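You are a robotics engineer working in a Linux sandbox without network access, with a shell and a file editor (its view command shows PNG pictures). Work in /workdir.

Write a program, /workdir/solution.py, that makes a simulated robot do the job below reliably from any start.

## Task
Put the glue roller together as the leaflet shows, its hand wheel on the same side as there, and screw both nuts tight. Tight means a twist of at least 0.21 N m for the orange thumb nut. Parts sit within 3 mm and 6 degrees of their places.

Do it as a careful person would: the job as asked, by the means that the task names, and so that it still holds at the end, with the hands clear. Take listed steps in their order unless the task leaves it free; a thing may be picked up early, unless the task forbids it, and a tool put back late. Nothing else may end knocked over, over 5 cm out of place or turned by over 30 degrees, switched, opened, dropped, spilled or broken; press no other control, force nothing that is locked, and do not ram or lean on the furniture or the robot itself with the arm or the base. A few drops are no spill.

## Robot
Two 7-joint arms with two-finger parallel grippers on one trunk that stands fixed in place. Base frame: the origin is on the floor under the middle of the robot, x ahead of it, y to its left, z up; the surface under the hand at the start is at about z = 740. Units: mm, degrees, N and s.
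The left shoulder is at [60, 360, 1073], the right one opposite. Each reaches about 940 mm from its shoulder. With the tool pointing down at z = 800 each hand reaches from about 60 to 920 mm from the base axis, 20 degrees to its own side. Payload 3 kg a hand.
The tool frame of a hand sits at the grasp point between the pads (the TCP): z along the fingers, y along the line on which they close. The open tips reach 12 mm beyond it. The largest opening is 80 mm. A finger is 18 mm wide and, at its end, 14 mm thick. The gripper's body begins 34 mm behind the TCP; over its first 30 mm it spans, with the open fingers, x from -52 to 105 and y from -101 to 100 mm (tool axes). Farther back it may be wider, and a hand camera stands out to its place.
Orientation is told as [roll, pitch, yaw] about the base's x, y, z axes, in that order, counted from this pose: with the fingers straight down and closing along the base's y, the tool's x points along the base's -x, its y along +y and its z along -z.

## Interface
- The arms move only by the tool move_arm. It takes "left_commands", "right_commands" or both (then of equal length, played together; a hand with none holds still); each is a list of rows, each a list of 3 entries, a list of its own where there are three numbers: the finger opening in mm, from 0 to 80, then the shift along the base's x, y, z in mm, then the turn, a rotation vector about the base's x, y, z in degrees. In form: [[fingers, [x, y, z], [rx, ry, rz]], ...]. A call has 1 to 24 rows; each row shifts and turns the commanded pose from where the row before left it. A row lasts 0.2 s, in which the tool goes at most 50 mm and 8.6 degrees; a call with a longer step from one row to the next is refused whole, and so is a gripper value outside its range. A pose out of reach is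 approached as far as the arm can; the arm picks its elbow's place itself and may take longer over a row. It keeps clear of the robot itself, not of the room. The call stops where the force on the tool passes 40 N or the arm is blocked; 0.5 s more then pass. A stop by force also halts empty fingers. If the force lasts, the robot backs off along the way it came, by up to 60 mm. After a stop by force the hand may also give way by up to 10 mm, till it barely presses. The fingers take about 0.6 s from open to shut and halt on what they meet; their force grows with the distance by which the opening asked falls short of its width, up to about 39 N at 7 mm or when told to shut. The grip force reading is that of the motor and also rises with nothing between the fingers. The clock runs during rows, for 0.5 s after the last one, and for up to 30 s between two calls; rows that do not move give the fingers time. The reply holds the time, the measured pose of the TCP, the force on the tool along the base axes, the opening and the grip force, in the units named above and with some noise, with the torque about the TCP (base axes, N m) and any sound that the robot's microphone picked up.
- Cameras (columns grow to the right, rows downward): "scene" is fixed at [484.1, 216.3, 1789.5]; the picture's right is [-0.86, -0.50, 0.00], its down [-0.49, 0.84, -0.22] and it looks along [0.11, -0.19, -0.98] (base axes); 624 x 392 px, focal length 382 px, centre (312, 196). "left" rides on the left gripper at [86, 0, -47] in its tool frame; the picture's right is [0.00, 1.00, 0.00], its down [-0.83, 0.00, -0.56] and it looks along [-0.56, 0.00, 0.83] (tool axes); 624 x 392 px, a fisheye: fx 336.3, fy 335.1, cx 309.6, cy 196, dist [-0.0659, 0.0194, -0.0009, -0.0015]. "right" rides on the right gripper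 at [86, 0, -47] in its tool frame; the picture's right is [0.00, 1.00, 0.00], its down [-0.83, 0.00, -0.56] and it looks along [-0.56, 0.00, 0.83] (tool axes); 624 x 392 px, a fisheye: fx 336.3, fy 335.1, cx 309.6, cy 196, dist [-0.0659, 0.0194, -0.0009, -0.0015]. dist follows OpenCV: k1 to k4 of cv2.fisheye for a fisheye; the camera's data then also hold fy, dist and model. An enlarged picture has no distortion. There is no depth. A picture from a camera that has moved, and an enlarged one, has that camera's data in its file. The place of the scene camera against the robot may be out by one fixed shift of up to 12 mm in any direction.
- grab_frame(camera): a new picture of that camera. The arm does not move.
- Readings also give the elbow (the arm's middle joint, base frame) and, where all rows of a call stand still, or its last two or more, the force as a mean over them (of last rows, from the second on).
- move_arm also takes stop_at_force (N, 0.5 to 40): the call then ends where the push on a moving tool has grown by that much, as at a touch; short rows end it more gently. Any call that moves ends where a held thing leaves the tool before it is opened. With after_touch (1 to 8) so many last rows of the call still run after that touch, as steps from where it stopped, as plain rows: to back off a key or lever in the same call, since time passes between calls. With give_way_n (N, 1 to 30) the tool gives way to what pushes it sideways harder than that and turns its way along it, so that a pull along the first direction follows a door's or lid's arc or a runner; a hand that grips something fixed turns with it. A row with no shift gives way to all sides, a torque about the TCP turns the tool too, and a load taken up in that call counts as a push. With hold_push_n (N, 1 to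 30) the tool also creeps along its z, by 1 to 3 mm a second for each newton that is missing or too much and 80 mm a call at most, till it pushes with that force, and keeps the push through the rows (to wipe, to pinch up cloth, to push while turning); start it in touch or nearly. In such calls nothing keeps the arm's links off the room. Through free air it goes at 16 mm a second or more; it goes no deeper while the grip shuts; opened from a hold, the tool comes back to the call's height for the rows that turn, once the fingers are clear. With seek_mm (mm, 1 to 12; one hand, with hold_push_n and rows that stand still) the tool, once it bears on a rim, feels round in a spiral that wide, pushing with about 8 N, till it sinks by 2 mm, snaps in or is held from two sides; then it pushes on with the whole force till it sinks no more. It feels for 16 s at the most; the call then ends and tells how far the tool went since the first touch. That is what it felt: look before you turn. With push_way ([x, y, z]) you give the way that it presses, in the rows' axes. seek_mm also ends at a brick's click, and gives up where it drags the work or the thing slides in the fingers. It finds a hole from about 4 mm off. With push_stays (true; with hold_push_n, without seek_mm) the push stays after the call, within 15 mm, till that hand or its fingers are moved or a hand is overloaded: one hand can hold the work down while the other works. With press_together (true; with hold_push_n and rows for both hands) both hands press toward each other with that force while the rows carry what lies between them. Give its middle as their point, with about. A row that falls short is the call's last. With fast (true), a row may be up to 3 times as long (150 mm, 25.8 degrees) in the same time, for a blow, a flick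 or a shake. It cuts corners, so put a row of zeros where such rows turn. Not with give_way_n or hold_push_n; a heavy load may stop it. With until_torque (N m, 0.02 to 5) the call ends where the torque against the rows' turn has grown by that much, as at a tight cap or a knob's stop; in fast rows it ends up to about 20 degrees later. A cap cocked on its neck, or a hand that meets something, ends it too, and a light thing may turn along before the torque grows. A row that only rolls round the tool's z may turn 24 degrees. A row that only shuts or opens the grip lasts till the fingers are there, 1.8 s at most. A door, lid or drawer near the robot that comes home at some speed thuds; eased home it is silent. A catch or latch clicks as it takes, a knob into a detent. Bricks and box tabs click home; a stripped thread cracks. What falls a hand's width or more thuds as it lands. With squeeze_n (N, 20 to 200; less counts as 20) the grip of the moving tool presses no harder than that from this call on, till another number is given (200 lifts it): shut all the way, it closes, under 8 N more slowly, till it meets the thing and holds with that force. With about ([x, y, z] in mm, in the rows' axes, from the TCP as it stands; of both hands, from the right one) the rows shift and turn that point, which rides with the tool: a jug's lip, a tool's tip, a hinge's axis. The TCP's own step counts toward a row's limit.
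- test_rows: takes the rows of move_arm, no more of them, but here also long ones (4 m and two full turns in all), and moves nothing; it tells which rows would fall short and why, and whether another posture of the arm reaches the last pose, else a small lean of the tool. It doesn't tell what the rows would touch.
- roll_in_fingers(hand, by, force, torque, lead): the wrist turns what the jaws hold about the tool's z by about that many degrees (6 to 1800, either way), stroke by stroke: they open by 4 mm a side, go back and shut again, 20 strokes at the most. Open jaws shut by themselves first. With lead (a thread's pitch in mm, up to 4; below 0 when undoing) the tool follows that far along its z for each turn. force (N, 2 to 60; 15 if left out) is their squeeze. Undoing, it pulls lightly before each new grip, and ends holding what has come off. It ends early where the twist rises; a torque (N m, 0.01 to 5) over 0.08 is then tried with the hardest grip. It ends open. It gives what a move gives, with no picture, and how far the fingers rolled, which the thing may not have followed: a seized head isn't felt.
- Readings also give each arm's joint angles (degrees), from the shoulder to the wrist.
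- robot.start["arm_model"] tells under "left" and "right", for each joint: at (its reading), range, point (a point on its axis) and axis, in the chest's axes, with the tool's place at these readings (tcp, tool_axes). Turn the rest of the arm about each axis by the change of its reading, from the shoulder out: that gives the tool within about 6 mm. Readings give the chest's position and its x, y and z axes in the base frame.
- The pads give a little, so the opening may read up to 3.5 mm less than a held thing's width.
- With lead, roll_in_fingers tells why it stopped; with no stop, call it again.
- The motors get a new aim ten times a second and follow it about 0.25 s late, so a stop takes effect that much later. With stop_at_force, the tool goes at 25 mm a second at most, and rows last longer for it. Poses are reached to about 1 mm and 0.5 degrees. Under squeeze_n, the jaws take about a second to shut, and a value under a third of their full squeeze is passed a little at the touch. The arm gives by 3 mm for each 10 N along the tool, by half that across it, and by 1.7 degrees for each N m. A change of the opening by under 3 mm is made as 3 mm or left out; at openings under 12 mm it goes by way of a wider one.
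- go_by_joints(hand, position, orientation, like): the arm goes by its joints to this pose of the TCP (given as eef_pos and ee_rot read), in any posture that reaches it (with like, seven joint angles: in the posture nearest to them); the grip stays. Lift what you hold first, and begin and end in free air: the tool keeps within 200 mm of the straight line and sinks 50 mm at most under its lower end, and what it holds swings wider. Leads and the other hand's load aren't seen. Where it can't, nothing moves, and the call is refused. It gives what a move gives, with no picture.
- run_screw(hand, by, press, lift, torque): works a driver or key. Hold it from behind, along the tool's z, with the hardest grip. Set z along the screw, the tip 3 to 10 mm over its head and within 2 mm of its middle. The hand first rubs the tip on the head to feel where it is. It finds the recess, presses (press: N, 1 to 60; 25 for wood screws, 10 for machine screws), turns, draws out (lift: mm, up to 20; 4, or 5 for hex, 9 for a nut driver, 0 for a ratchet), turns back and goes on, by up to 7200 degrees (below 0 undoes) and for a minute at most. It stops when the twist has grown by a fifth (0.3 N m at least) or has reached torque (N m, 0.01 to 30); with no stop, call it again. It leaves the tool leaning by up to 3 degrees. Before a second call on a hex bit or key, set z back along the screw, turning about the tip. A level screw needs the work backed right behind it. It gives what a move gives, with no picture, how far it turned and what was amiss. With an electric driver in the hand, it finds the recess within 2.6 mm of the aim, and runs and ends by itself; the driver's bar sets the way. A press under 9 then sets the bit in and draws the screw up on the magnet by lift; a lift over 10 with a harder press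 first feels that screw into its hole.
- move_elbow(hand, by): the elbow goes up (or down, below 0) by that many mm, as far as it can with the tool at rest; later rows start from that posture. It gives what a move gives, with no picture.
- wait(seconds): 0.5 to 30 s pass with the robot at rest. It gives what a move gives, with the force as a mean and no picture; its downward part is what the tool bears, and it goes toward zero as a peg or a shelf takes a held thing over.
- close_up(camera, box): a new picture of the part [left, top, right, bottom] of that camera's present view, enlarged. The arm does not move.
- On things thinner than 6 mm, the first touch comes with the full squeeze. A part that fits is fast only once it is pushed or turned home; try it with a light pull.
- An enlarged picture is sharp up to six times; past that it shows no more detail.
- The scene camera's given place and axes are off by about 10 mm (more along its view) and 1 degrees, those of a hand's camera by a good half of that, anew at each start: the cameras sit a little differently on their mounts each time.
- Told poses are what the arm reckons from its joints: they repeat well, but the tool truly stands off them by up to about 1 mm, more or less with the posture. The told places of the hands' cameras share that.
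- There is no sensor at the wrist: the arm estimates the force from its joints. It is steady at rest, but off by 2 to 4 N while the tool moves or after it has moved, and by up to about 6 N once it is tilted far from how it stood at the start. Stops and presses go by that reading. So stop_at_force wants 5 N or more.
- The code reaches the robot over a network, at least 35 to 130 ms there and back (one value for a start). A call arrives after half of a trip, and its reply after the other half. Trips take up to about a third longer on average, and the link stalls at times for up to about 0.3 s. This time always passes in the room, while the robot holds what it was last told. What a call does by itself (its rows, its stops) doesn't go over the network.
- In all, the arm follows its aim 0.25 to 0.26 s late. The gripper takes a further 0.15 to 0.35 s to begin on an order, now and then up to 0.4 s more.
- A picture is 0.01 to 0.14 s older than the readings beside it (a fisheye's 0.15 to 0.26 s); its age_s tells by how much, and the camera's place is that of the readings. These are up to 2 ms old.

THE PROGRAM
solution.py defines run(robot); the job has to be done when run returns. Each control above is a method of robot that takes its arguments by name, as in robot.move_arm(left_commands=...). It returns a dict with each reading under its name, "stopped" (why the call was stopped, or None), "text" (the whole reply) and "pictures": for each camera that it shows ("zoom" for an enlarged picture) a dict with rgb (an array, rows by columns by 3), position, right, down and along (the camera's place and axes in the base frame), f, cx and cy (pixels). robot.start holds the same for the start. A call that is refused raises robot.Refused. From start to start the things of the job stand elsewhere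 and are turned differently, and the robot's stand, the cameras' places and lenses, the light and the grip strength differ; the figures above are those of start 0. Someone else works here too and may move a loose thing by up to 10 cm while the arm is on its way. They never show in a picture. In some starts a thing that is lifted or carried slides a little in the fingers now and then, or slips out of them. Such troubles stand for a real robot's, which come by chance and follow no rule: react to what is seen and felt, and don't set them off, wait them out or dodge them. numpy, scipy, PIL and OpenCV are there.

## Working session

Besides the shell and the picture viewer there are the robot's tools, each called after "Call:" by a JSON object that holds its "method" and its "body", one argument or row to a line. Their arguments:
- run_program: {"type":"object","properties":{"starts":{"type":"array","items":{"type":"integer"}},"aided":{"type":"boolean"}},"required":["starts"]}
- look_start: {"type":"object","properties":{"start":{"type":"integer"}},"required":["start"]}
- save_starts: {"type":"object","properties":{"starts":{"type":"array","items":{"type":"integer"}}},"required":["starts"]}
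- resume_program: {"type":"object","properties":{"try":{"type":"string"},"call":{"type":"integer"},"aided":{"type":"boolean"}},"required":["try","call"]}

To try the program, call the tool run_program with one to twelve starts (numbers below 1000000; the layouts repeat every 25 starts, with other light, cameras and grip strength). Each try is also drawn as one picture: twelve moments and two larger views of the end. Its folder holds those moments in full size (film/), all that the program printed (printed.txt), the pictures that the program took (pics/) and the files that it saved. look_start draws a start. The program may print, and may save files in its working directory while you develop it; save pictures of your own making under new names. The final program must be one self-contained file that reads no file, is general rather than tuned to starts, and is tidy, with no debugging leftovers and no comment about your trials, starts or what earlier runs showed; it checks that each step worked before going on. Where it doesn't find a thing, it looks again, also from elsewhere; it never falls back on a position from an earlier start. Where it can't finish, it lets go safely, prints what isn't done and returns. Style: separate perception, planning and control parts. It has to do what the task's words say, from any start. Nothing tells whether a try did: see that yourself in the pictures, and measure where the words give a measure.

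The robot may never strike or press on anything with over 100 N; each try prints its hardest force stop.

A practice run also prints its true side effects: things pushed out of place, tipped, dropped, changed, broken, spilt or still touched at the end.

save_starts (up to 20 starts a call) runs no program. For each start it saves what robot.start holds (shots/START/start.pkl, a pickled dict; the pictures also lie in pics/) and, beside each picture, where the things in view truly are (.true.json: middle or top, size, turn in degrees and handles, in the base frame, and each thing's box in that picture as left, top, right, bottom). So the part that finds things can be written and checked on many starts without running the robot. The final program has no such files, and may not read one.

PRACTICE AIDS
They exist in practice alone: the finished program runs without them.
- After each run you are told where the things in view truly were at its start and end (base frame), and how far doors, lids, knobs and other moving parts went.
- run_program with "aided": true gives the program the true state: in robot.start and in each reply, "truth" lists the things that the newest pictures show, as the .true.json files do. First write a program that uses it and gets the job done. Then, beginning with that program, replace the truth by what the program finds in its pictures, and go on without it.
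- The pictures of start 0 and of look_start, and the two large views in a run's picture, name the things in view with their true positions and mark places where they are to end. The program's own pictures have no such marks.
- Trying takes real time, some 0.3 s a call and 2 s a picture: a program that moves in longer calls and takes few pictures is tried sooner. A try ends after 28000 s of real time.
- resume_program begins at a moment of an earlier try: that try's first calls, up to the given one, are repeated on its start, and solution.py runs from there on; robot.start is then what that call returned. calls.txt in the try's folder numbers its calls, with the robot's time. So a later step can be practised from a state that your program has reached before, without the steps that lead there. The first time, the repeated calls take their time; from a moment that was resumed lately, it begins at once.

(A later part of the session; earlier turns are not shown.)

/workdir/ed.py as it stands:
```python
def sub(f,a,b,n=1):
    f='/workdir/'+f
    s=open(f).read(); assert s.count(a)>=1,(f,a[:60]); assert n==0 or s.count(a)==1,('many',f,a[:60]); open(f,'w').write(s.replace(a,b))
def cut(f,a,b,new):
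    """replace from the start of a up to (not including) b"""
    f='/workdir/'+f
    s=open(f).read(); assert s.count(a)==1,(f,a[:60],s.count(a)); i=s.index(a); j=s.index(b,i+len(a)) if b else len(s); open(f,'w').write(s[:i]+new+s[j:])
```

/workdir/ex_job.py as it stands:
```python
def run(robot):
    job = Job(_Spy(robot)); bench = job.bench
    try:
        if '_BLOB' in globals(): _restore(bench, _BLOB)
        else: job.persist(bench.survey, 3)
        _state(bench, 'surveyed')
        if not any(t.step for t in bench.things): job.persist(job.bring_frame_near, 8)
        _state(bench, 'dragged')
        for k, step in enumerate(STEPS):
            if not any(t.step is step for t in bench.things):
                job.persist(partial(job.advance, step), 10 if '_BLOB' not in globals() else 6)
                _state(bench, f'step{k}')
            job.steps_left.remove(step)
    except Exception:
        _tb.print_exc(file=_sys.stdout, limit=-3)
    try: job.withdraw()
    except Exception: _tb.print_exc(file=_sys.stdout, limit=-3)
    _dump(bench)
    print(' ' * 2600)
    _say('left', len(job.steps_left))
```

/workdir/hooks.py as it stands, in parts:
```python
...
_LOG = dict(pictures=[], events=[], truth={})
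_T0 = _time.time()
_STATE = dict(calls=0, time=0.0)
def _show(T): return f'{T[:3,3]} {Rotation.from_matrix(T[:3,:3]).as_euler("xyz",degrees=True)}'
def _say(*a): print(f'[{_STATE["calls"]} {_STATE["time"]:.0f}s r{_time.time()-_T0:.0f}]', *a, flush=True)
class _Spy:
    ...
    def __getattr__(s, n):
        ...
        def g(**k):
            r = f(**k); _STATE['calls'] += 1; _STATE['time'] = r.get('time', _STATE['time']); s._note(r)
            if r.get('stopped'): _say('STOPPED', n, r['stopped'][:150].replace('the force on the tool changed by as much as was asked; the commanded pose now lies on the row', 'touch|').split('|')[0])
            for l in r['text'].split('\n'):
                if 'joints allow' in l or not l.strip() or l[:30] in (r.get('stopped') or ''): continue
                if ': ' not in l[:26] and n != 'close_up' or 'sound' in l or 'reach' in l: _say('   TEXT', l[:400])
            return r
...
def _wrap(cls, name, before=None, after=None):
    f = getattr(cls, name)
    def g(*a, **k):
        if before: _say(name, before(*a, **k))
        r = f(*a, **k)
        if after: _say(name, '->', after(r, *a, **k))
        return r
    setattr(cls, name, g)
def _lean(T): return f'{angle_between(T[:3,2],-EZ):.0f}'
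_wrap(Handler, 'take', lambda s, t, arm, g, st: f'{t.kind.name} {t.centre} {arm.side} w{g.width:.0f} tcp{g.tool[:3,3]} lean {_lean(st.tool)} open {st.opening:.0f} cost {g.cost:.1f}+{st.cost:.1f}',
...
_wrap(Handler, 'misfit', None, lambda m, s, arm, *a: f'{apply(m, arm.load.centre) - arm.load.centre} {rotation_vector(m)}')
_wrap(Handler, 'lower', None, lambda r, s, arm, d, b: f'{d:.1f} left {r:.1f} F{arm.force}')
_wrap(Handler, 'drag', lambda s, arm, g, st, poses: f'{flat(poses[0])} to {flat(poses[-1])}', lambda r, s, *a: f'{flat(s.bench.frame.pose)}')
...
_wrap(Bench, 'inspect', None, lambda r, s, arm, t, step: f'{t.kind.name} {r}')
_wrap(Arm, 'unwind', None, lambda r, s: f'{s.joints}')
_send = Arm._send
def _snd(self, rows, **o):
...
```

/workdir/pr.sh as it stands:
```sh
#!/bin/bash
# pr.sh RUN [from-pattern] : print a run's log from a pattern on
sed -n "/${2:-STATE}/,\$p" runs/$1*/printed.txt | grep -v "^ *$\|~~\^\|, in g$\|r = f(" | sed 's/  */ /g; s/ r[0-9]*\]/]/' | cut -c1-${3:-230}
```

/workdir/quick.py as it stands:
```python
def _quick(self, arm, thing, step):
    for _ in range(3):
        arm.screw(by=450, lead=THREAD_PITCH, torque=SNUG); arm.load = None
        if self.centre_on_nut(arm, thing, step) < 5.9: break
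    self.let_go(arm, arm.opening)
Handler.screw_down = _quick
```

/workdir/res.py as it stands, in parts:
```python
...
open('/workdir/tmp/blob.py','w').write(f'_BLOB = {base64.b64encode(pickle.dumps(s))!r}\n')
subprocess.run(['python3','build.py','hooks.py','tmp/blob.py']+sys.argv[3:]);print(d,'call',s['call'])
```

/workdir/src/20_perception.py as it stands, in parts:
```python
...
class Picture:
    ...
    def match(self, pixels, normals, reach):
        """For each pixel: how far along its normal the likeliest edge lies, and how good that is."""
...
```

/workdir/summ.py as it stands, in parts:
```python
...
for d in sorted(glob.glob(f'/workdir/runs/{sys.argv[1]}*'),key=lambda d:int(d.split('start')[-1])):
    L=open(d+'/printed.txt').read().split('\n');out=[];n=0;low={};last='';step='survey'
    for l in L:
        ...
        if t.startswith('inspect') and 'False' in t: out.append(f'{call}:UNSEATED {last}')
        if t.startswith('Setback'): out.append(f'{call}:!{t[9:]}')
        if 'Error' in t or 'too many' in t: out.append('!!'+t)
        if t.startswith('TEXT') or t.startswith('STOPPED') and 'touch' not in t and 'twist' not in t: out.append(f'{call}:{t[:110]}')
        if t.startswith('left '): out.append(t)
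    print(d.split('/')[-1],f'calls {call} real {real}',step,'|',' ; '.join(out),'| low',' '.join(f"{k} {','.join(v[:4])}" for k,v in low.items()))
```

Call:
{"method": "run_program", "body": {
  "starts": [0,1,2,4,5,6]
}}

```text
start 0: the program ran to its end; ended at 469 s after 266 calls; force stops 0; side effects: none; picture: runs/026_start0/film.png
truly, at the start (base frame, mm): glue roller frame middle [750.0, 80.0, 804.0], turned 106.0 degrees; glue trough middle [589.0, 364.0, 763.0], turned 46.0 degrees; steel glue roller middle [798.0, 347.0, 778.0], turned -90.0 degrees; rubber pressure roller middle [710.0, 360.0, 772.0], turned -90.0 degrees; bronze bottom bearing middle [795.0, -346.0, 749.0], turned 30.0 degrees; tall nylon bearing middle [855.0, -112.0, 761.0], turned 15.0 degrees; blue cap bearing middle [849.0, -179.0, 754.0], turned 83.0 degrees; bridge bar middle [673.0, -254.0, 752.0], turned -155.0 degrees; bronze bottom bearing middle [721.0, -202.0, 757.0], turned 172.0 degrees; tall nylon bearing middle [603.0, -304.0, 769.0], turned -13.0 degrees; blue cap bearing middle [789.0, -241.0, 757.0], turned 167.0 degrees; bridge bar middle [880.0, -255.0, 744.0], turned -157.0 degrees; feed table middle [597.0, -102.0, 760.0], turned 26.0 degrees; orange thumb nut middle [733.0, -266.0, 756.0], turned 134.0 degrees; orange thumb nut middle [547.0, -202.0, 748.0], turned 146.0 degrees; bearing board middle [708.0, -190.0, 744.0], turned -90.0 degrees
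truly, at the end (base frame, mm): glue roller frame middle [676.0, 71.0, 804.0], turned 121.0 degrees; glue trough middle [635.0, 290.0, 763.0], turned 30.0 degrees; steel glue roller middle [798.0, 347.0, 778.0], turned -90.0 degrees; rubber pressure roller middle [710.0, 360.0, 772.0], turned -90.0 degrees; bronze bottom bearing middle [795.0, -346.0, 749.0], turned 30.0 degrees; tall nylon bearing middle [855.0, -112.0, 761.0], turned 15.0 degrees; blue cap bearing middle [849.0, -179.0, 754.0], turned 83.0 degrees; bridge bar middle [673.0, -254.0, 752.0], turned -155.0 degrees; bronze bottom bearing middle [721.0, -202.0, 757.0], turned 172.0 degrees; tall nylon bearing middle [603.0, -304.0, 769.0], turned -13.0 degrees; blue cap bearing middle [789.0, -241.0, 757.0], turned 167.0 degrees; bridge bar middle [880.0, -255.0, 744.0], turned -157.0 degrees; feed table middle [597.0, -102.0, 760.0], turned 26.0 degrees; orange thumb nut middle [733.0, -266.0, 756.0], turned 134.0 degrees; orange thumb nut middle [547.0, -202.0, 748.0], turned 146.0 degrees; roller board middle [708.0, 350.0, 761.0], turned -90.0 degrees
                                                                                                                                                                                                                                                                                                                                                                                                                                                                                                                                                                                                                                                                                                                                                                                                                                                                                                                                                                                                                                                                                                                                                                                                                                                                                                           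                                                                                                                                                                                                                                                                                                                                                                                                                                                                                                                                                                                                                                                                                                                                                                                                                                                                                                                                                                                                                                                                                                                                                                                                                                                                
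[266 469s r394] left 14

start 1: the program ran to its end; ended at 423 s after 250 calls; force stops 0; side effects: none; picture: runs/026_start1/film.png
truly, at the start (base frame, mm): glue roller frame middle [770.0, -49.0, 804.0], turned -178.0 degrees; glue trough middle [569.0, 241.0, 763.0], turned 126.0 degrees; steel glue roller middle [785.0, 236.0, 778.0], turned -91.0 degrees; rubber pressure roller middle [698.0, 249.0, 772.0], turned -91.0 degrees; bronze bottom bearing middle [746.0, -209.0, 757.0], turned 6.0 degrees; tall nylon bearing middle [801.0, -151.0, 766.0], turned -35.0 degrees; blue cap bearing middle [846.0, -310.0, 754.0], turned -106.0 degrees; bridge bar middle [839.0, -375.0, 752.0], turned 110.0 degrees; bronze bottom bearing middle [829.0, -246.0, 757.0], turned 42.0 degrees; tall nylon bearing middle [787.0, -325.0, 769.0], turned 67.0 degrees; blue cap bearing middle [628.0, -378.0, 757.0], turned -136.0 degrees; bridge bar middle [746.0, -389.0, 752.0], turned -59.0 degrees; feed table middle [578.0, -239.0, 760.0], turned 30.0 degrees; orange thumb nut middle [568.0, -371.0, 749.0], turned -54.0 degrees; orange thumb nut middle [576.0, -424.0, 749.0], turned 96.0 degrees; roller board middle [695.0, 239.0, 761.0], turned -91.0 degrees
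truly, at the end (base frame, mm): glue roller frame middle [684.0, -22.0, 804.0], turned 151.0 degrees; glue trough middle [684.0, -301.0, 763.0], turned 150.0 degrees; steel glue roller middle [785.0, 236.0, 778.0], turned -91.0 degrees; rubber pressure roller middle [698.0, 249.0, 772.0], turned -91.0 degrees; bronze bottom bearing middle [746.0, -209.0, 757.0], turned 6.0 degrees; tall nylon bearing middle [801.0, -151.0, 766.0], turned -35.0 degrees; blue cap bearing middle [846.0, -310.0, 754.0], turned -106.0 degrees; bridge bar middle [839.0, -375.0, 752.0], turned 110.0 degrees; bronze bottom bearing middle [829.0, -246.0, 757.0], turned 42.0 degrees; tall nylon bearing middle [787.0, -325.0, 769.0], turned 67.0 degrees; blue cap bearing middle [628.0, -378.0, 757.0], turned -136.0 degrees; bridge bar middle [746.0, -389.0, 752.0], turned -59.0 degrees; feed table middle [578.0, -239.0, 760.0], turned 30.0 degrees; orange thumb nut middle [568.0, -371.0, 749.0], turned -54.0 degrees; orange thumb nut middle [576.0, -424.0, 749.0], turned 96.0 degrees
                                                                                                                                                                                                                                                                                                                                                                                                                                                                                                                                                                                                                                                                                                                                                                                                                                                                                                                                                                                                                                                                                                                                                                                                                                                                                                                                                                           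                                                                                                                                                                                                                                                                                                                                                                                                                                                                                                                                                                                                                                                                                                                                                                                                                                                                                                                                                                                                                                                                                                                                                                                                
[250 423s r344] left 14

start 2: the program ran to its end; ended at 336 s after 207 calls; force stops 0; side effects: none; picture: runs/026_start2/film.png
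truly, at the start (base frame, mm): glue roller frame middle [748.0, 38.0, 804.0], turned 71.0 degrees; glue trough middle [625.0, 355.0, 763.0], turned -113.0 degrees; steel glue roller middle [874.0, 393.0, 767.0], turned -152.0 degrees; rubber pressure roller middle [721.0, 336.0, 772.0], turned -91.0 degrees; bronze bottom bearing middle [670.0, -398.0, 749.0], turned 101.0 degrees; tall nylon bearing middle [779.0, -133.0, 769.0], turned 17.0 degrees; blue cap bearing middle [854.0, -278.0, 752.0], turned 36.0 degrees; bridge bar middle [777.0, -287.0, 752.0], turned 146.0 degrees; bronze bottom bearing middle [720.0, -248.0, 757.0], turned -95.0 degrees; tall nylon bearing middle [822.0, -211.0, 769.0], turned -116.0 degrees; blue cap bearing middle [561.0, -279.0, 752.0], turned 47.0 degrees; bridge bar middle [693.0, -339.0, 752.0], turned -59.0 degrees; feed table middle [595.0, -180.0, 760.0], turned -124.0 degrees; orange thumb nut middle [752.0, -197.0, 756.0], turned -21.0 degrees; orange thumb nut middle [608.0, -331.0, 756.0], turned 166.0 degrees; bearing board middle [708.0, -240.0, 744.0], turned -90.0 degrees
truly, at the end (base frame, mm): glue roller frame middle [666.0, 55.0, 804.0], turned 112.0 degrees; glue trough middle [647.0, 277.0, 763.0], turned 180.0 degrees; steel glue roller middle [874.0, 393.0, 767.0], turned -152.0 degrees; rubber pressure roller middle [721.0, 336.0, 772.0], turned -91.0 degrees; bronze bottom bearing middle [670.0, -398.0, 749.0], turned 101.0 degrees; tall nylon bearing middle [779.0, -133.0, 769.0], turned 17.0 degrees; blue cap bearing middle [854.0, -278.0, 752.0], turned 36.0 degrees; bridge bar middle [777.0, -287.0, 752.0], turned 146.0 degrees; bronze bottom bearing middle [720.0, -248.0, 757.0], turned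 -95.0 degrees; tall nylon bearing middle [822.0, -211.0, 769.0], turned -116.0 degrees; blue cap bearing middle [561.0, -279.0, 752.0], turned 47.0 degrees; bridge bar middle [693.0, -339.0, 752.0], turned -59.0 degrees; feed table middle [595.0, -180.0, 760.0], turned -124.0 degrees; orange thumb nut middle [752.0, -197.0, 756.0], turned -21.0 degrees; orange thumb nut middle [608.0, -331.0, 756.0], turned 166.0 degrees
                                                                                                                                                                                                                                                                                                                                                                                                                                                                                                                                                                                                                                                                                                                                                                                                                                                                                                                                                                                                                                                                                                                                                                                                                                                                                                                                                                                                                                                                                                                                                                                                                                                                                                                                                                                                                                                                                                                                                                                                                                                      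                                                                                                                                                                                                                                                                                                                                                                                                                                                                                                                     
[207 336s r284] left 14

start 4: the program ran to its end; ended at 321 s after 191 calls; force stops 0; side effects: none; picture: runs/026_start4/film.png
truly, at the start (base frame, mm): glue roller frame middle [658.0, -23.0, 804.0], turned -178.0 degrees; glue trough middle [566.0, 318.0, 762.0], turned -127.0 degrees; steel glue roller middle [857.0, 354.0, 768.0], turned -50.0 degrees; rubber pressure roller middle [711.0, 290.0, 772.0], turned -89.0 degrees; bronze bottom bearing middle [680.0, -158.0, 757.0], turned -110.0 degrees; tall nylon bearing middle [839.0, -80.0, 761.0], turned -45.0 degrees; blue cap bearing middle [749.0, -306.0, 757.0], turned 69.0 degrees; bridge bar middle [715.0, -254.0, 752.0], turned 110.0 degrees; bronze bottom bearing middle [713.0, -209.0, 757.0], turned -90.0 degrees; tall nylon bearing middle [875.0, -313.0, 761.0], turned -92.0 degrees; blue cap bearing middle [659.0, -270.0, 757.0], turned -3.0 degrees; bridge bar middle [683.0, -349.0, 752.0], turned -82.0 degrees; feed table middle [620.0, -178.0, 760.0], turned -90.0 degrees; orange thumb nut middle [554.0, -354.0, 748.0], turned -172.0 degrees; orange thumb nut middle [551.0, -262.0, 748.0], turned 73.0 degrees; bearing board middle [708.0, -240.0, 744.0], turned -90.0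 degrees
truly, at the end (base frame, mm): glue roller frame middle [658.0, -23.0, 804.0], turned -178.0 degrees; glue trough middle [635.0, 216.0, 763.0], turned -150.0 degrees; steel glue roller middle [857.0, 354.0, 768.0], turned -50.0 degrees; rubber pressure roller middle [711.0, 290.0, 772.0], turned -89.0 degrees; bronze bottom bearing middle [680.0, -158.0, 757.0], turned -110.0 degrees; tall nylon bearing middle [839.0, -80.0, 761.0], turned -45.0 degrees; blue cap bearing middle [749.0, -306.0, 757.0], turned 69.0 degrees; bridge bar middle [715.0, -254.0, 752.0], turned 110.0 degrees; bronze bottom bearing middle [713.0, -209.0, 757.0], turned -90.0 degrees; tall nylon bearing middle [875.0, -313.0, 761.0], turned -92.0 degrees; blue cap bearing middle [659.0, -270.0, 757.0], turned -3.0 degrees; bridge bar middle [683.0, -349.0, 752.0], turned -82.0 degrees; feed table middle [620.0, -178.0, 760.0], turned -90.0 degrees; orange thumb nut middle [554.0, -354.0, 748.0], turned -172.0 degrees; orange thumb nut middle [551.0, -262.0, 748.0], turned 73.0 degrees
                                                                                                                                                                                                                                                                                                                                                                                                                                                                                                                                                                                                                                                                                                                                                                                                                                                                                                                                                                                                                                                                                                                                                                                                                                                                                                                                                               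                                                                                                                                                                                                                                                                                                                                                                                                                                                                                                                                                                                                                                                                                                                                                                                                                                                                                                                                                                                                                                                                                                                                                                                                            
[191 321s r262] left 14

start 5: the program ran to its end; ended at 395 s after 233 calls; force stops 0; side effects: none; picture: runs/026_start5/film.png
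truly, at the start (base frame, mm): glue roller frame middle [740.0, -16.0, 804.0], turned -114.0 degrees; glue trough middle [552.0, 198.0, 761.0], turned -107.0 degrees; steel glue roller middle [862.0, 283.0, 769.0], turned 6.0 degrees; rubber pressure roller middle [702.0, 264.0, 772.0], turned -89.0 degrees; bronze bottom bearing middle [738.0, -218.0, 757.0], turned -162.0 degrees; tall nylon bearing middle [845.0, -179.0, 753.0], turned 2.0 degrees; blue cap bearing middle [781.0, -323.0, 757.0], turned -90.0 degrees; bridge bar middle [698.0, -322.0, 752.0], turned -90.0 degrees; bronze bottom bearing middle [750.0, -385.0, 757.0], turned 10.0 degrees; tall nylon bearing middle [781.0, -261.0, 769.0], turned -90.0 degrees; blue cap bearing middle [681.0, -366.0, 757.0], turned 165.0 degrees; bridge bar middle [850.0, -309.0, 744.0], turned 0.0 degrees; feed table middle [618.0, -263.0, 760.0], turned 2.0 degrees; orange thumb nut middle [623.0, -341.0, 756.0], turned 89.0 degrees; orange thumb nut middle [575.0, -422.0, 753.0], turned 150.0 degrees; roller board middle [700.0, 254.0, 761.0], turned -89.0 degrees
truly, at the end (base frame, mm): glue roller frame middle [664.0, -26.0, 804.0], turned -83.0 degrees; glue trough middle [624.0, 181.0, 763.0], turned -120.0 degrees; steel glue roller middle [862.0, 287.0, 768.0], turned 6.0 degrees; rubber pressure roller middle [702.0, 264.0, 772.0], turned -89.0 degrees; bronze bottom bearing middle [738.0, -218.0, 757.0], turned -162.0 degrees; tall nylon bearing middle [845.0, -179.0, 753.0], turned 2.0 degrees; blue cap bearing middle [781.0, -323.0, 757.0], turned -90.0 degrees; bridge bar middle [698.0, -322.0, 752.0], turned -90.0 degrees; bronze bottom bearing middle [750.0, -385.0, 757.0], turned 10.0 degrees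; tall nylon bearing middle [781.0, -261.0, 769.0], turned -90.0 degrees; blue cap bearing middle [681.0, -366.0, 757.0], turned 165.0 degrees; bridge bar middle [850.0, -309.0, 744.0], turned 0.0 degrees; feed table middle [618.0, -263.0, 760.0], turned 2.0 degrees; orange thumb nut middle [623.0, -341.0, 756.0], turned 89.0 degrees; orange thumb nut middle [575.0, -422.0, 753.0], turned 150.0 degrees
                                                                                                                                                                                                                                                                                                                                                                                                                                                                                                                                                                                                                                                                                                                                                                                                                                                                                                                                                                                                                                                                                                                                                                                                                                                                                                                                                                                                                                                                                                                                                                                                                                                                                                                                                                                                                                                                                                                                                                                                                                                                          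                                                                                                                                                                                                                                                                                                                                                                                                                                                                                                 
[233 395s r303] left 14

start 6: the program ran to its end; ended at 503 s after 293 calls; force stops 0; side effects: none; picture: runs/026_start6/film.png
truly, at the start (base frame, mm): glue roller frame middle [742.0, 84.0, 804.0], turned -63.0 degrees; glue trough middle [542.0, 348.0, 760.0], turned 97.0 degrees; steel glue roller middle [785.0, 351.0, 778.0], turned -90.0 degrees; rubber pressure roller middle [697.0, 364.0, 772.0], turned -90.0 degrees; bronze bottom bearing middle [737.0, -349.0, 749.0], turned -178.0 degrees; tall nylon bearing middle [846.0, -86.0, 766.0], turned 127.0 degrees; blue cap bearing middle [558.0, -283.0, 749.0], turned -79.0 degrees; bridge bar middle [713.0, -221.0, 752.0], turned -90.0 degrees; bronze bottom bearing middle [564.0, -222.0, 752.0], turned -170.0 degrees; tall nylon bearing middle [783.0, -190.0, 769.0], turned 56.0 degrees; blue cap bearing middle [858.0, -264.0, 749.0], turned 83.0 degrees; bridge bar middle [687.0, -266.0, 752.0], turned -121.0 degrees; feed table middle [567.0, -88.0, 759.0], turned 62.0 degrees; orange thumb nut middle [804.0, -285.0, 756.0], turned 145.0 degrees; orange thumb nut middle [735.0, -180.0, 756.0], turned 84.0 degrees; roller board middle [695.0, 354.0, 761.0], turned -90.0 degrees
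truly, at the end (base frame, mm): glue roller frame middle [671.0, 79.0, 804.0], turned -60.0 degrees; glue trough middle [623.0, 301.0, 763.0], turned -180.0 degrees; steel glue roller middle [785.0, 351.0, 778.0], turned -90.0 degrees; rubber pressure roller middle [697.0, 364.0, 772.0], turned -90.0 degrees; bronze bottom bearing middle [737.0, -349.0, 749.0], turned -178.0 degrees; tall nylon bearing middle [846.0, -86.0, 766.0], turned 127.0 degrees; blue cap bearing middle [558.0, -283.0, 749.0], turned -79.0 degrees; bridge bar middle [713.0, -221.0, 752.0], turned -90.0 degrees; bronze bottom bearing middle [564.0, -222.0, 752.0], turned -170.0 degrees; tall nylon bearing middle [783.0, -190.0, 769.0], turned 56.0 degrees; blue cap bearing middle [858.0, -264.0, 749.0], turned 83.0 degrees; bridge bar middle [687.0, -266.0, 752.0], turned -121.0 degrees; feed table middle [567.0, -88.0, 759.0], turned 62.0 degrees; orange thumb nut middle [804.0, -285.0, 756.0], turned 145.0 degrees; orange thumb nut middle [735.0, -180.0, 756.0], turned 84.0 degrees; roller board middle [695.0, 354.0, 761.0], turned -90.0 degrees
                                                                                                                                                                                                                                                                                                                                                                                                                                                                                                                                                                                                                                                                                                                                                                                                                                                                                                                                                                                                                                                                                                                                                                                                                                                                                                          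                                                                                                                                                                                                                                                                                                                                                                                                                                                                                                                                                                                                                                                                                                                                                                                                                                                                                                                                                                                                                                                                                                                                                                                                                                                                 
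[293 502s r390] left 14
```

```bash
cd /workdir; python3 summ.py 026 | cut -c1-1500
```

```text
026_start0 calls 266 real 394 dragged | 9:TEXT left hand out of reach, approached as far as the arm can: row 1 ; 13:TEXT left hand out of reach, approached as far as the arm can: row 1 ; 21:TEXT left hand out of reach, approached as far as the arm can: row 1 ; 40:TEXT left hand out of reach, approached as far as the arm can: row 1 ; 46:TEXT right hand out of reach, approached as far as the arm can: row 1 ; 50:TEXT right hand out of reach, approached as far as the arm can: row 1 ; 55:TEXT right hand out of reach, approached as far as the arm can: row 1 ; 60:TEXT right hand out of reach, approached as far as the arm can: row 1 ; 68:TEXT right hand out of reach, approached as far as the arm can: row 1 ; 81:TEXT right hand out of reach, approached as far as the arm can: row 1 ; 108:TEXT right hand out of reach, approached as far as the arm can: row 1 ; 141:TEXT right hand out of reach, approached as far as the arm can: row 1 ; 165:TEXT left hand out of reach, approached as far as the arm can: row 1 ; 180:TEXT left hand out of reach, approached as far as the arm can: row 1 ; drag ; drag ; 220:TEXT left hand out of reach, approached as far as the arm can: row 1 ; drag ; left = self.lower(arm, depth, 0.0 if stance.fall else 1.5 + 0.3 * thing.kind.weight, force) ; !!TypeError: <lambda>() takes 5 positional arguments but 6 were given ; 256:down(glue trough) ; 262:stuck glue trough 8.4/15.0 ; left 14 | low 
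026_start1 calls 250 real 344 dragged | 2:TEXT right hand out of reach, approached as far as the arm can: row 1 ; 10:TEXT left hand out of reach, approached as far as the arm can: row 1 ; 15:TEXT left hand out of reach, approached as far as the arm can: row 1 ; 19:TEXT left hand out of reach, approached as far as the arm can: row 1 ; 32:TEXT left hand out of reach, approached as far as the arm can: row 1 ; 42:TEXT left hand out of reach, approached as far as the arm can: row 1 ; 47:TEXT right hand out of reach, approached as far as the arm can: row 1 ; 58:TEXT right hand out of reach, approached as far as the arm can: row 1 ; 63:TEXT right hand out of reach, approached as far as the arm can: row 1 ; 106:TEXT right hand out of reach, approached as far as the arm can: row 1 ; 117:TEXT right hand out of reach, approached as far as the arm can: row 1 ; 122:TEXT right hand out of reach, approached as far as the arm can: row 1 ; 131:TEXT right hand out of reach, approached as far as the arm can: row 1 ; 135:TEXT right hand out of reach, approached as far as the arm can: row 1 ; 141:TEXT left hand out of reach, approached as far as the arm can: row 1 ; 149:TEXT left hand out of reach, approached as far as the arm can: row 1 ; 165:TEXT left hand out of reach, approached as far as the arm can: row 1 ; drag ; 177:TEXT left hand out of reach, approached as far as the arm can: row 1 ; 193:TEXT right hand out of reach, approached as far as the arm can: row 1 ; 198:TEXT right hand out of r
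026_start2 calls 207 real 284 dragged | 10:TEXT left hand out of reach, approached as far as the arm can: row 1 ; 20:TEXT left hand out of reach, approached as far as the arm can: row 1 ; 25:TEXT left hand out of reach, approached as far as the arm can: row 1 ; 29:TEXT left hand out of reach, approached as far as the arm can: row 1 ; 42:TEXT left hand out of reach, approached as far as the arm can: row 1 ; 48:TEXT right hand out of reach, approached as far as the arm can: row 1 ; 58:TEXT right hand out of reach, approached as far as the arm can: row 1 ; 62:TEXT right hand out of reach, approached as far as the arm can: row 1 ; 66:TEXT right hand out of reach, approached as far as the arm can: row 1 ; 70:TEXT right hand out of reach, approached as far as the arm can: row 1 ; 74:TEXT right hand out of reach, approached as far as the arm can: row 1 ; 91:TEXT right hand out of reach, approached as far as the arm can: row 1 ; 109:TEXT right hand out of reach, approached as far as the arm can: row 1 ; 124:TEXT right hand out of reach, approached as far as the arm can: row 1 ; 141:TEXT left hand out of reach, approached as far as the arm can: row 1 ; 145:TEXT left hand out of reach, approached as far as the arm can: row 1 ; 166:TEXT left hand out of reach, approached as far as the arm can: row 1 ; drag ; left = self.lower(arm, depth, 0.0 if stance.fall else 1.5 + 0.3 * thing.kind.weight, force) ; !!TypeError: <lambda>() takes 5 positional arguments but 6 were given ; 195:down(glue t
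026_start4 calls 191 real 262 dragged | 9:TEXT left hand out of reach, approached as far as the arm can: row 1 ; 14:TEXT left hand out of reach, approached as far as the arm can: row 1 ; 21:TEXT left hand out of reach, approached as far as the arm can: row 1 ; 26:TEXT left hand out of reach, approached as far as the arm can: row 1 ; 33:TEXT left hand out of reach, approached as far as the arm can: row 1 ; 41:TEXT left hand out of reach, approached as far as the arm can: row 1 ; 43:TEXT right hand out of reach, approached as far as the arm can: row 1 ; 47:TEXT right hand out of reach, approached as far as the arm can: row 1 ; 54:TEXT right hand out of reach, approached as far as the arm can: row 1 ; 59:TEXT right hand out of reach, approached as far as the arm can: row 1 ; 66:TEXT right hand out of reach, approached as far as the arm can: row 1 ; 79:TEXT right hand out of reach, approached as far as the arm can: row 1 ; 107:TEXT right hand out of reach, approached as far as the arm can: row 1 ; 122:TEXT right hand out of reach, approached as far as the arm can: row 1 ; 132:TEXT right hand out of reach, approached as far as the arm can: row 1 ; 147:TEXT left hand out of reach, approached as far as the arm can: row 1 ; 151:TEXT left hand out of reach, approached as far as the arm can: row 1 ; 157:TEXT left hand out of reach, approached as far as the arm can: row 1 ; 170:TEXT left hand out of reach, approached as far as the arm can: row 1 ; left = self.lower(arm, depth, 0.0 if st
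026_start5 calls 233 real 303 dragged | 9:TEXT left hand out of reach, approached as far as the arm can: row 1 ; 13:TEXT left hand out of reach, approached as far as the arm can: row 1 ; 18:TEXT left hand out of reach, approached as far as the arm can: row 1 ; 25:TEXT left hand out of reach, approached as far as the arm can: row 1 ; 29:TEXT left hand out of reach, approached as far as the arm can: row 1 ; 33:TEXT left hand out of reach, approached as far as the arm can: row 1 ; 37:TEXT left hand out of reach, approached as far as the arm can: row 1 ; 42:TEXT left hand out of reach, approached as far as the arm can: row 1 ; 47:TEXT right hand out of reach, approached as far as the arm can: row 1 ; 54:TEXT right hand out of reach, approached as far as the arm can: row 1 ; 65:TEXT right hand out of reach, approached as far as the arm can: row 1 ; 72:TEXT right hand out of reach, approached as far as the arm can: row 1 ; 76:TEXT right hand out of reach, approached as far as the arm can: row 1 ; 80:TEXT right hand out of reach, approached as far as the arm can: row 1 ; 91:TEXT right hand out of reach, approached as far as the arm can: row 1 ; 109:TEXT right hand out of reach, approached as far as the arm can: row 1 ; 119:TEXT right hand out of reach, approached as far as the arm can: row 1 ; 126:TEXT right hand out of reach, approached as far as the arm can: row 1 ; 133:TEXT right hand out of reach, approached as far as the arm can: row 1 ; 138:TEXT right hand out of reach, approa
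026_start6 calls 293 real 390 dragged | 9:TEXT left hand out of reach, approached as far as the arm can: row 1 ; 13:TEXT left hand out of reach, approached as far as the arm can: row 1 ; 18:TEXT left hand out of reach, approached as far as the arm can: row 1 ; 25:TEXT left hand out of reach, approached as far as the arm can: row 1 ; 38:TEXT left hand out of reach, approached as far as the arm can: row 1 ; 42:TEXT left hand out of reach, approached as far as the arm can: row 1 ; 48:TEXT right hand out of reach, approached as far as the arm can: row 1 ; 58:TEXT right hand out of reach, approached as far as the arm can: row 1 ; 63:TEXT right hand out of reach, approached as far as the arm can: row 1 ; 73:TEXT right hand out of reach, approached as far as the arm can: row 1 ; 77:TEXT right hand out of reach, approached as far as the arm can: row 1 ; 85:TEXT right hand out of reach, approached as far as the arm can: row 1 ; 113:TEXT right hand out of reach, approached as far as the arm can: row 1 ; 117:TEXT right hand out of reach, approached as far as the arm can: row 1 ; 125:TEXT right hand out of reach, approached as far as the arm can: row 1 ; 129:TEXT right hand out of reach, approached as far as the arm can: row 1 ; 159:TEXT right hand out of reach, approached as far as the arm can: row 1 ; 164:TEXT right hand out of reach, approached as far as the arm can: row 1 ; 168:TEXT right hand out of reach, approached as far as the arm can: row 1 ; 189:TEXT right hand out of reach, a
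```

```bash
cd /workdir && cat > tmp/e.py <<'E'
from ed import *
sub('hooks.py',"lambda r, s, arm, d, b: f'{d:.1f} left","lambda r, s, arm, d, *a: f'{d:.1f} left")
sub('hooks.py',"if 'joints allow' in l or not l.strip()","if n == 'move_elbow' or 'joints allow' in l or not l.strip()")
sub('hooks.py',"_T0 = _time.time()\n","_T0 = _time.time()\nif __name__ != 'lib': _sys.stdout = open('log.txt', 'w', buffering=1)\n")
sub('hooks.py','''        if after: _say(name, '->', after(r, *a, **k))
''','''        try:
            if after: _say(name, '->', after(r, *a, **k))
        except Exception as e: _say('hook', name, e)
''')
sub('hooks.py',"_wrap(Arm, 'unwind', None, lambda r, s: f'{s.joints}')\n","")
sub('hooks.py',"            if r.get('stopped'): _say(","            if n == 'go_by_joints': _say('UNWIND')\n            if r.get('stopped'): _say(")
sub('ex_job.py',"    print(' ' * 2600)\n","")
sub('summ.py',"open(d+'/printed.txt')","open(d+'/log.txt')")
sub('summ.py',"if t.startswith('Setback')","if t.startswith('UNWIND'): out.append('unwind')\n        if t.startswith('Setback')")
sub('summ.py',"if 'Error' in t or 'too many' in t:","if 'Error' in t or 'Hopeless:' in t:")
sub('summ.py',"if t.startswith('left '): out.append(t)","if re.match(r'left \\d',t): out.append(t)")
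sub('pr.sh',"printed.txt","log.txt")
E
./py tmp/e.py; python3 build.py hooks.py quick.py ex_job.py; grep -h "search nylon" runs/026_start[25]/printed.txt | grep " 0.[6-9][0-9] seen" | cut -c1-130; cat runs/026*/moves.txt | sed 's/.* q \[//; s/\].*//' | awk '{a=$3<0?-$3:$3; if(a>m)m=a; if(a>30)n++} END{print "max q3",m,"over30",n,NR}'
```

```text
[117 166s r144]   search nylon bearing p[37, 41] 0.77 seen 1.00 tint 1.00 [ 778.6 -134.1  769.7] [  -0.    -0.1 -163.1] 
[122 174s r155]   search nylon bearing p[46, 48] 0.76 seen 1.00 tint 0.98 [ 821.2 -212.2  770. ] [  -0.1   -0.  -115.5] 
[124 186s r163]   search nylon bearing p[40, 44] 0.79 seen 1.00 tint 0.93 [ 781.8 -260.5  769.7] [ 0.  -0.1 89.6] 
[146 224s r189]   search nylon bearing p[56, 57] 0.79 seen 0.87 tint 1.00 [ 845.4 -178.5  753.5] [  -2.3  -80.  -177.9] 
max q3 40 over30 25 561
```

Call:
{"method": "run_program", "body": {
  "starts": [0,1,2,4,5,6]
}}

```text
start 0: the program ran to its end; ended at 1832 s after 1019 calls; force stops 0; side effects: none; picture: runs/027_start0/film.png
truly, at the start (base frame, mm): glue roller frame middle [750.0, 80.0, 804.0], turned 106.0 degrees; glue trough middle [589.0, 364.0, 763.0], turned 46.0 degrees; steel glue roller middle [798.0, 347.0, 778.0], turned -90.0 degrees; rubber pressure roller middle [710.0, 360.0, 772.0], turned -90.0 degrees; bronze bottom bearing middle [795.0, -346.0, 749.0], turned 30.0 degrees; tall nylon bearing middle [855.0, -112.0, 761.0], turned 15.0 degrees; blue cap bearing middle [849.0, -179.0, 754.0], turned 83.0 degrees; bridge bar middle [673.0, -254.0, 752.0], turned -155.0 degrees; bronze bottom bearing middle [721.0, -202.0, 757.0], turned 172.0 degrees; tall nylon bearing middle [603.0, -304.0, 769.0], turned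 -13.0 degrees; blue cap bearing middle [789.0, -241.0, 757.0], turned 167.0 degrees; bridge bar middle [880.0, -255.0, 744.0], turned -157.0 degrees; feed table middle [597.0, -102.0, 760.0], turned 26.0 degrees; orange thumb nut middle [733.0, -266.0, 756.0], turned 134.0 degrees; orange thumb nut middle [547.0, -202.0, 748.0], turned 146.0 degrees; bearing board middle [708.0, -190.0, 744.0], turned -90.0 degrees
truly, at the end (base frame, mm): glue roller frame middle [675.0, 76.0, 804.0], turned 121.0 degrees; glue trough middle [659.0, 67.0, 765.0], turned -60.0 degrees; steel glue roller middle [652.0, 79.0, 792.0], turned 121.0 degrees; rubber pressure roller middle [659.0, 67.0, 835.0], turned -59.0 degrees; bronze bottom bearing middle [622.0, 129.0, 783.0], turned 121.0 degrees; tall nylon bearing middle [623.0, 129.0, 813.0], turned 121.0 degrees; blue cap bearing middle [623.0, 129.0, 844.0], turned 121.0 degrees; bridge bar middle [696.0, 5.0, 857.0], turned -59.0 degrees; bronze bottom bearing middle [696.0, 5.0, 783.0], turned -59.0 degrees; tall nylon bearing middle [696.0, 6.0, 813.0], turned -59.0 degrees; blue cap bearing middle [696.0, 6.0, 844.0], turned 121.0 degrees; bridge bar middle [623.0, 129.0, 857.0], turned -59.0 degrees; feed table middle [709.0, 98.0, 817.0], turned 121.0 degrees; orange thumb nut middle [605.0, 118.0, 873.0], turned -97.0 degrees; orange thumb nut middle [678.0, -5.0, 874.0], turned 39.0 degrees; roller board middle [708.0, 350.0, 761.0], turned -90.0 degrees

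start 1: the program ran to its end; ended at 570 s after 332 calls; force stops 0; side effects: gr drum is still touched; picture: runs/027_start1/film.png
truly, at the start (base frame, mm): glue roller frame middle [770.0, -49.0, 804.0], turned -178.0 degrees; glue trough middle [569.0, 241.0, 763.0], turned 126.0 degrees; steel glue roller middle [785.0, 236.0, 778.0], turned -91.0 degrees; rubber pressure roller middle [698.0, 249.0, 772.0], turned -91.0 degrees; bronze bottom bearing middle [746.0, -209.0, 757.0], turned 6.0 degrees; tall nylon bearing middle [801.0, -151.0, 766.0], turned -35.0 degrees; blue cap bearing middle [846.0, -310.0, 754.0], turned -106.0 degrees; bridge bar middle [839.0, -375.0, 752.0], turned 110.0 degrees; bronze bottom bearing middle [829.0, -246.0, 757.0], turned 42.0 degrees; tall nylon bearing middle [787.0, -325.0, 769.0], turned 67.0 degrees; blue cap bearing middle [628.0, -378.0, 757.0], turned -136.0 degrees; bridge bar middle [746.0, -389.0, 752.0], turned -59.0 degrees; feed table middle [578.0, -239.0, 760.0], turned 30.0 degrees; orange thumb nut middle [568.0, -371.0, 749.0], turned -54.0 degrees; orange thumb nut middle [576.0, -424.0, 749.0], turned 96.0 degrees; roller board middle [695.0, 239.0, 761.0], turned -91.0 degrees
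truly, at the end (base frame, mm): glue roller frame middle [666.0, -22.0, 804.0], turned 179.0 degrees; glue trough middle [664.0, -39.0, 765.0], turned 179.0 degrees; steel glue roller middle [442.0, 520.0, 1044.0], turned -180.0 degrees; rubber pressure roller middle [698.0, 249.0, 772.0], turned -91.0 degrees; bronze bottom bearing middle [737.0, -42.0, 783.0], turned -1.0 degrees; tall nylon bearing middle [801.0, -151.0, 766.0], turned -35.0 degrees; blue cap bearing middle [846.0, -310.0, 754.0], turned -106.0 degrees; bridge bar middle [839.0, -375.0, 752.0], turned 110.0 degrees; bronze bottom bearing middle [593.0, -39.0, 783.0], turned -2.0 degrees; tall nylon bearing middle [787.0, -325.0, 769.0], turned 67.0 degrees; blue cap bearing middle [628.0, -378.0, 757.0], turned -136.0 degrees; bridge bar middle [746.0, -389.0, 752.0], turned -59.0 degrees; feed table middle [578.0, -239.0, 760.0], turned 30.0 degrees; orange thumb nut middle [568.0, -371.0, 749.0], turned -54.0 degrees; orange thumb nut middle [576.0, -424.0, 749.0], turned 96.0 degrees

start 2: the program ran to its end; ended at 1407 s after 808 calls; force stops 0; side effects: none; picture: runs/027_start2/film.png
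truly, at the start (base frame, mm): glue roller frame middle [748.0, 38.0, 804.0], turned 71.0 degrees; glue trough middle [625.0, 355.0, 763.0], turned -113.0 degrees; steel glue roller middle [874.0, 393.0, 767.0], turned -152.0 degrees; rubber pressure roller middle [721.0, 336.0, 772.0], turned -91.0 degrees; bronze bottom bearing middle [670.0, -398.0, 749.0], turned 101.0 degrees; tall nylon bearing middle [779.0, -133.0, 769.0], turned 17.0 degrees; blue cap bearing middle [854.0, -278.0, 752.0], turned 36.0 degrees; bridge bar middle [777.0, -287.0, 752.0], turned 146.0 degrees; bronze bottom bearing middle [720.0, -248.0, 757.0], turned -95.0 degrees; tall nylon bearing middle [822.0, -211.0, 769.0], turned -116.0 degrees; blue cap bearing middle [561.0, -279.0, 752.0], turned 47.0 degrees; bridge bar middle [693.0, -339.0, 752.0], turned -59.0 degrees; feed table middle [595.0, -180.0, 760.0], turned -124.0 degrees; orange thumb nut middle [752.0, -197.0, 756.0], turned -21.0 degrees; orange thumb nut middle [608.0, -331.0, 756.0], turned 166.0 degrees; bearing board middle [708.0, -240.0, 744.0], turned -90.0 degrees
truly, at the end (base frame, mm): glue roller frame middle [667.0, 55.0, 804.0], turned 112.0 degrees; glue trough middle [650.0, 49.0, 765.0], turned -68.0 degrees; steel glue roller middle [645.0, 60.0, 792.0], turned 112.0 degrees; rubber pressure roller middle [650.0, 48.0, 835.0], turned -68.0 degrees; bronze bottom bearing middle [623.0, 115.0, 783.0], turned -68.0 degrees; tall nylon bearing middle [677.0, -18.0, 813.0], turned 112.0 degrees; blue cap bearing middle [623.0, 116.0, 844.0], turned -68.0 degrees; bridge bar middle [678.0, -18.0, 857.0], turned 112.0 degrees; bronze bottom bearing middle [676.0, -18.0, 783.0], turned 112.0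 degrees; tall nylon bearing middle [622.0, 115.0, 813.0], turned 112.0 degrees; blue cap bearing middle [677.0, -18.0, 844.0], turned 113.0 degrees; bridge bar middle [623.0, 116.0, 857.0], turned -68.0 degrees; feed table middle [704.0, 70.0, 817.0], turned 112.0 degrees; orange thumb nut middle [658.0, -26.0, 874.0], turned -151.0 degrees; orange thumb nut middle [604.0, 108.0, 873.0], turned 9.0 degrees

start 4: the program ran to its end; ended at 1424 s after 842 calls; force stops 0; side effects: none; picture: runs/027_start4/film.png
truly, at the start (base frame, mm): glue roller frame middle [658.0, -23.0, 804.0], turned -178.0 degrees; glue trough middle [566.0, 318.0, 762.0], turned -127.0 degrees; steel glue roller middle [857.0, 354.0, 768.0], turned -50.0 degrees; rubber pressure roller middle [711.0, 290.0, 772.0], turned -89.0 degrees; bronze bottom bearing middle [680.0, -158.0, 757.0], turned -110.0 degrees; tall nylon bearing middle [839.0, -80.0, 761.0], turned -45.0 degrees; blue cap bearing middle [749.0, -306.0, 757.0], turned 69.0 degrees; bridge bar middle [715.0, -254.0, 752.0], turned 110.0 degrees; bronze bottom bearing middle [713.0, -209.0, 757.0], turned -90.0 degrees; tall nylon bearing middle [875.0, -313.0, 761.0], turned -92.0 degrees; blue cap bearing middle [659.0, -270.0, 757.0], turned -3.0 degrees; bridge bar middle [683.0, -349.0, 752.0], turned -82.0 degrees; feed table middle [620.0, -178.0, 760.0], turned -90.0 degrees; orange thumb nut middle [554.0, -354.0, 748.0], turned -172.0 degrees; orange thumb nut middle [551.0, -262.0, 748.0], turned 73.0 degrees; bearing board middle [708.0, -240.0, 744.0], turned -90.0 degrees
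truly, at the end (base frame, mm): glue roller frame middle [658.0, -23.0, 804.0], turned -179.0 degrees; glue trough middle [658.0, -41.0, 765.0], turned -179.0 degrees; steel glue roller middle [646.0, -41.0, 792.0], turned -179.0 degrees; rubber pressure roller middle [658.0, -41.0, 835.0], turned -179.0 degrees; bronze bottom bearing middle [587.0, -43.0, 783.0], turned -179.0 degrees; tall nylon bearing middle [587.0, -42.0, 813.0], turned 1.0 degrees; blue cap bearing middle [731.0, -40.0, 844.0], turned 2.0 degrees; bridge bar middle [730.0, -39.0, 857.0], turned -178.0 degrees; bronze bottom bearing middle [731.0, -40.0, 783.0], turned -179.0 degrees; tall nylon bearing middle [731.0, -40.0, 813.0], turned -179.0 degrees; blue cap bearing middle [586.0, -43.0, 844.0], turned -179.0 degrees; bridge bar middle [587.0, -42.0, 857.0], turned 1.0 degrees; feed table middle [658.0, 17.0, 817.0], turned -178.0 degrees; orange thumb nut middle [587.0, -63.0, 874.0], turned 143.0 degrees; orange thumb nut middle [731.0, -60.0, 874.0], turned -37.0 degrees

start 5: the program ran to its end; ended at 655 s after 386 calls; force stops 0; side effects: gr mid0 is still touched; picture: runs/027_start5/film.png
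truly, at the start (base frame, mm): glue roller frame middle [740.0, -16.0, 804.0], turned -114.0 degrees; glue trough middle [552.0, 198.0, 761.0], turned -107.0 degrees; steel glue roller middle [862.0, 283.0, 769.0], turned 6.0 degrees; rubber pressure roller middle [702.0, 264.0, 772.0], turned -89.0 degrees; bronze bottom bearing middle [738.0, -218.0, 757.0], turned -162.0 degrees; tall nylon bearing middle [845.0, -179.0, 753.0], turned 2.0 degrees; blue cap bearing middle [781.0, -323.0, 757.0], turned -90.0 degrees; bridge bar middle [698.0, -322.0, 752.0], turned -90.0 degrees; bronze bottom bearing middle [750.0, -385.0, 757.0], turned 10.0 degrees; tall nylon bearing middle [781.0, -261.0, 769.0], turned -90.0 degrees; blue cap bearing middle [681.0, -366.0, 757.0], turned 165.0 degrees; bridge bar middle [850.0, -309.0, 744.0], turned 0.0 degrees; feed table middle [618.0, -263.0, 760.0], turned 2.0 degrees; orange thumb nut middle [623.0, -341.0, 756.0], turned 89.0 degrees; orange thumb nut middle [575.0, -422.0, 753.0], turned 150.0 degrees; roller board middle [700.0, 254.0, 761.0], turned -89.0 degrees
truly, at the end (base frame, mm): glue roller frame middle [664.0, -26.0, 804.0], turned -83.0 degrees; glue trough middle [683.0, -23.0, 765.0], turned -83.0 degrees; steel glue roller middle [684.0, -36.0, 792.0], turned -83.0 degrees; rubber pressure roller middle [702.0, 264.0, 772.0], turned -89.0 degrees; bronze bottom bearing middle [674.0, 48.0, 783.0], turned 97.0 degrees; tall nylon bearing middle [455.0, -520.0, 1033.0], turned 179.0 degrees; blue cap bearing middle [781.0, -323.0, 757.0], turned -90.0 degrees; bridge bar middle [698.0, -322.0, 752.0], turned -90.0 degrees; bronze bottom bearing middle [691.0, -95.0, 783.0], turned -83.0 degrees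; tall nylon bearing middle [674.0, 48.0, 813.0], turned -83.0 degrees; blue cap bearing middle [681.0, -366.0, 757.0], turned 165.0 degrees; bridge bar middle [850.0, -309.0, 744.0], turned 0.0 degrees; feed table middle [618.0, -263.0, 760.0], turned 2.0 degrees; orange thumb nut middle [622.0, -341.0, 756.0], turned 89.0 degrees; orange thumb nut middle [575.0, -422.0, 753.0], turned 150.0 degrees

start 6: the program ran to its end; ended at 1738 s after 972 calls; force stops 0; side effects: none; picture: runs/027_start6/film.png
truly, at the start (base frame, mm): glue roller frame middle [742.0, 84.0, 804.0], turned -63.0 degrees; glue trough middle [542.0, 348.0, 760.0], turned 97.0 degrees; steel glue roller middle [785.0, 351.0, 778.0], turned -90.0 degrees; rubber pressure roller middle [697.0, 364.0, 772.0], turned -90.0 degrees; bronze bottom bearing middle [737.0, -349.0, 749.0], turned -178.0 degrees; tall nylon bearing middle [846.0, -86.0, 766.0], turned 127.0 degrees; blue cap bearing middle [558.0, -283.0, 749.0], turned -79.0 degrees; bridge bar middle [713.0, -221.0, 752.0], turned -90.0 degrees; bronze bottom bearing middle [564.0, -222.0, 752.0], turned -170.0 degrees; tall nylon bearing middle [783.0, -190.0, 769.0], turned 56.0 degrees; blue cap bearing middle [858.0, -264.0, 749.0], turned 83.0 degrees; bridge bar middle [687.0, -266.0, 752.0], turned -121.0 degrees; feed table middle [567.0, -88.0, 759.0], turned 62.0 degrees; orange thumb nut middle [804.0, -285.0, 756.0], turned 145.0 degrees; orange thumb nut middle [735.0, -180.0, 756.0], turned 84.0 degrees; roller board middle [695.0, 354.0, 761.0], turned -90.0 degrees
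truly, at the end (base frame, mm): glue roller frame middle [664.0, 68.0, 804.0], turned -66.0 degrees; glue trough middle [681.0, 75.0, 765.0], turned 114.0 degrees; steel glue roller middle [686.0, 65.0, 792.0], turned -66.0 degrees; rubber pressure roller middle [681.0, 75.0, 835.0], turned -66.0 degrees; bronze bottom bearing middle [652.0, 142.0, 783.0], turned -66.0 degrees; tall nylon bearing middle [710.0, 9.0, 813.0], turned -66.0 degrees; blue cap bearing middle [652.0, 141.0, 844.0], turned 114.0 degrees; bridge bar middle [652.0, 141.0, 857.0], turned -66.0 degrees; bronze bottom bearing middle [710.0, 10.0, 783.0], turned 114.0 degrees; tall nylon bearing middle [652.0, 142.0, 813.0], turned 114.0 degrees; blue cap bearing middle [710.0, 9.0, 844.0], turned 114.0 degrees; bridge bar middle [686.0, -76.0, 757.0], turned -116.0 degrees; feed table middle [567.0, -88.0, 759.0], turned 62.0 degrees; orange thumb nut middle [804.0, -285.0, 756.0], turned 145.0 degrees; orange thumb nut middle [735.0, -180.0, 756.0], turned 84.0 degrees; roller board middle [695.0, 354.0, 761.0], turned -90.0 degrees
```

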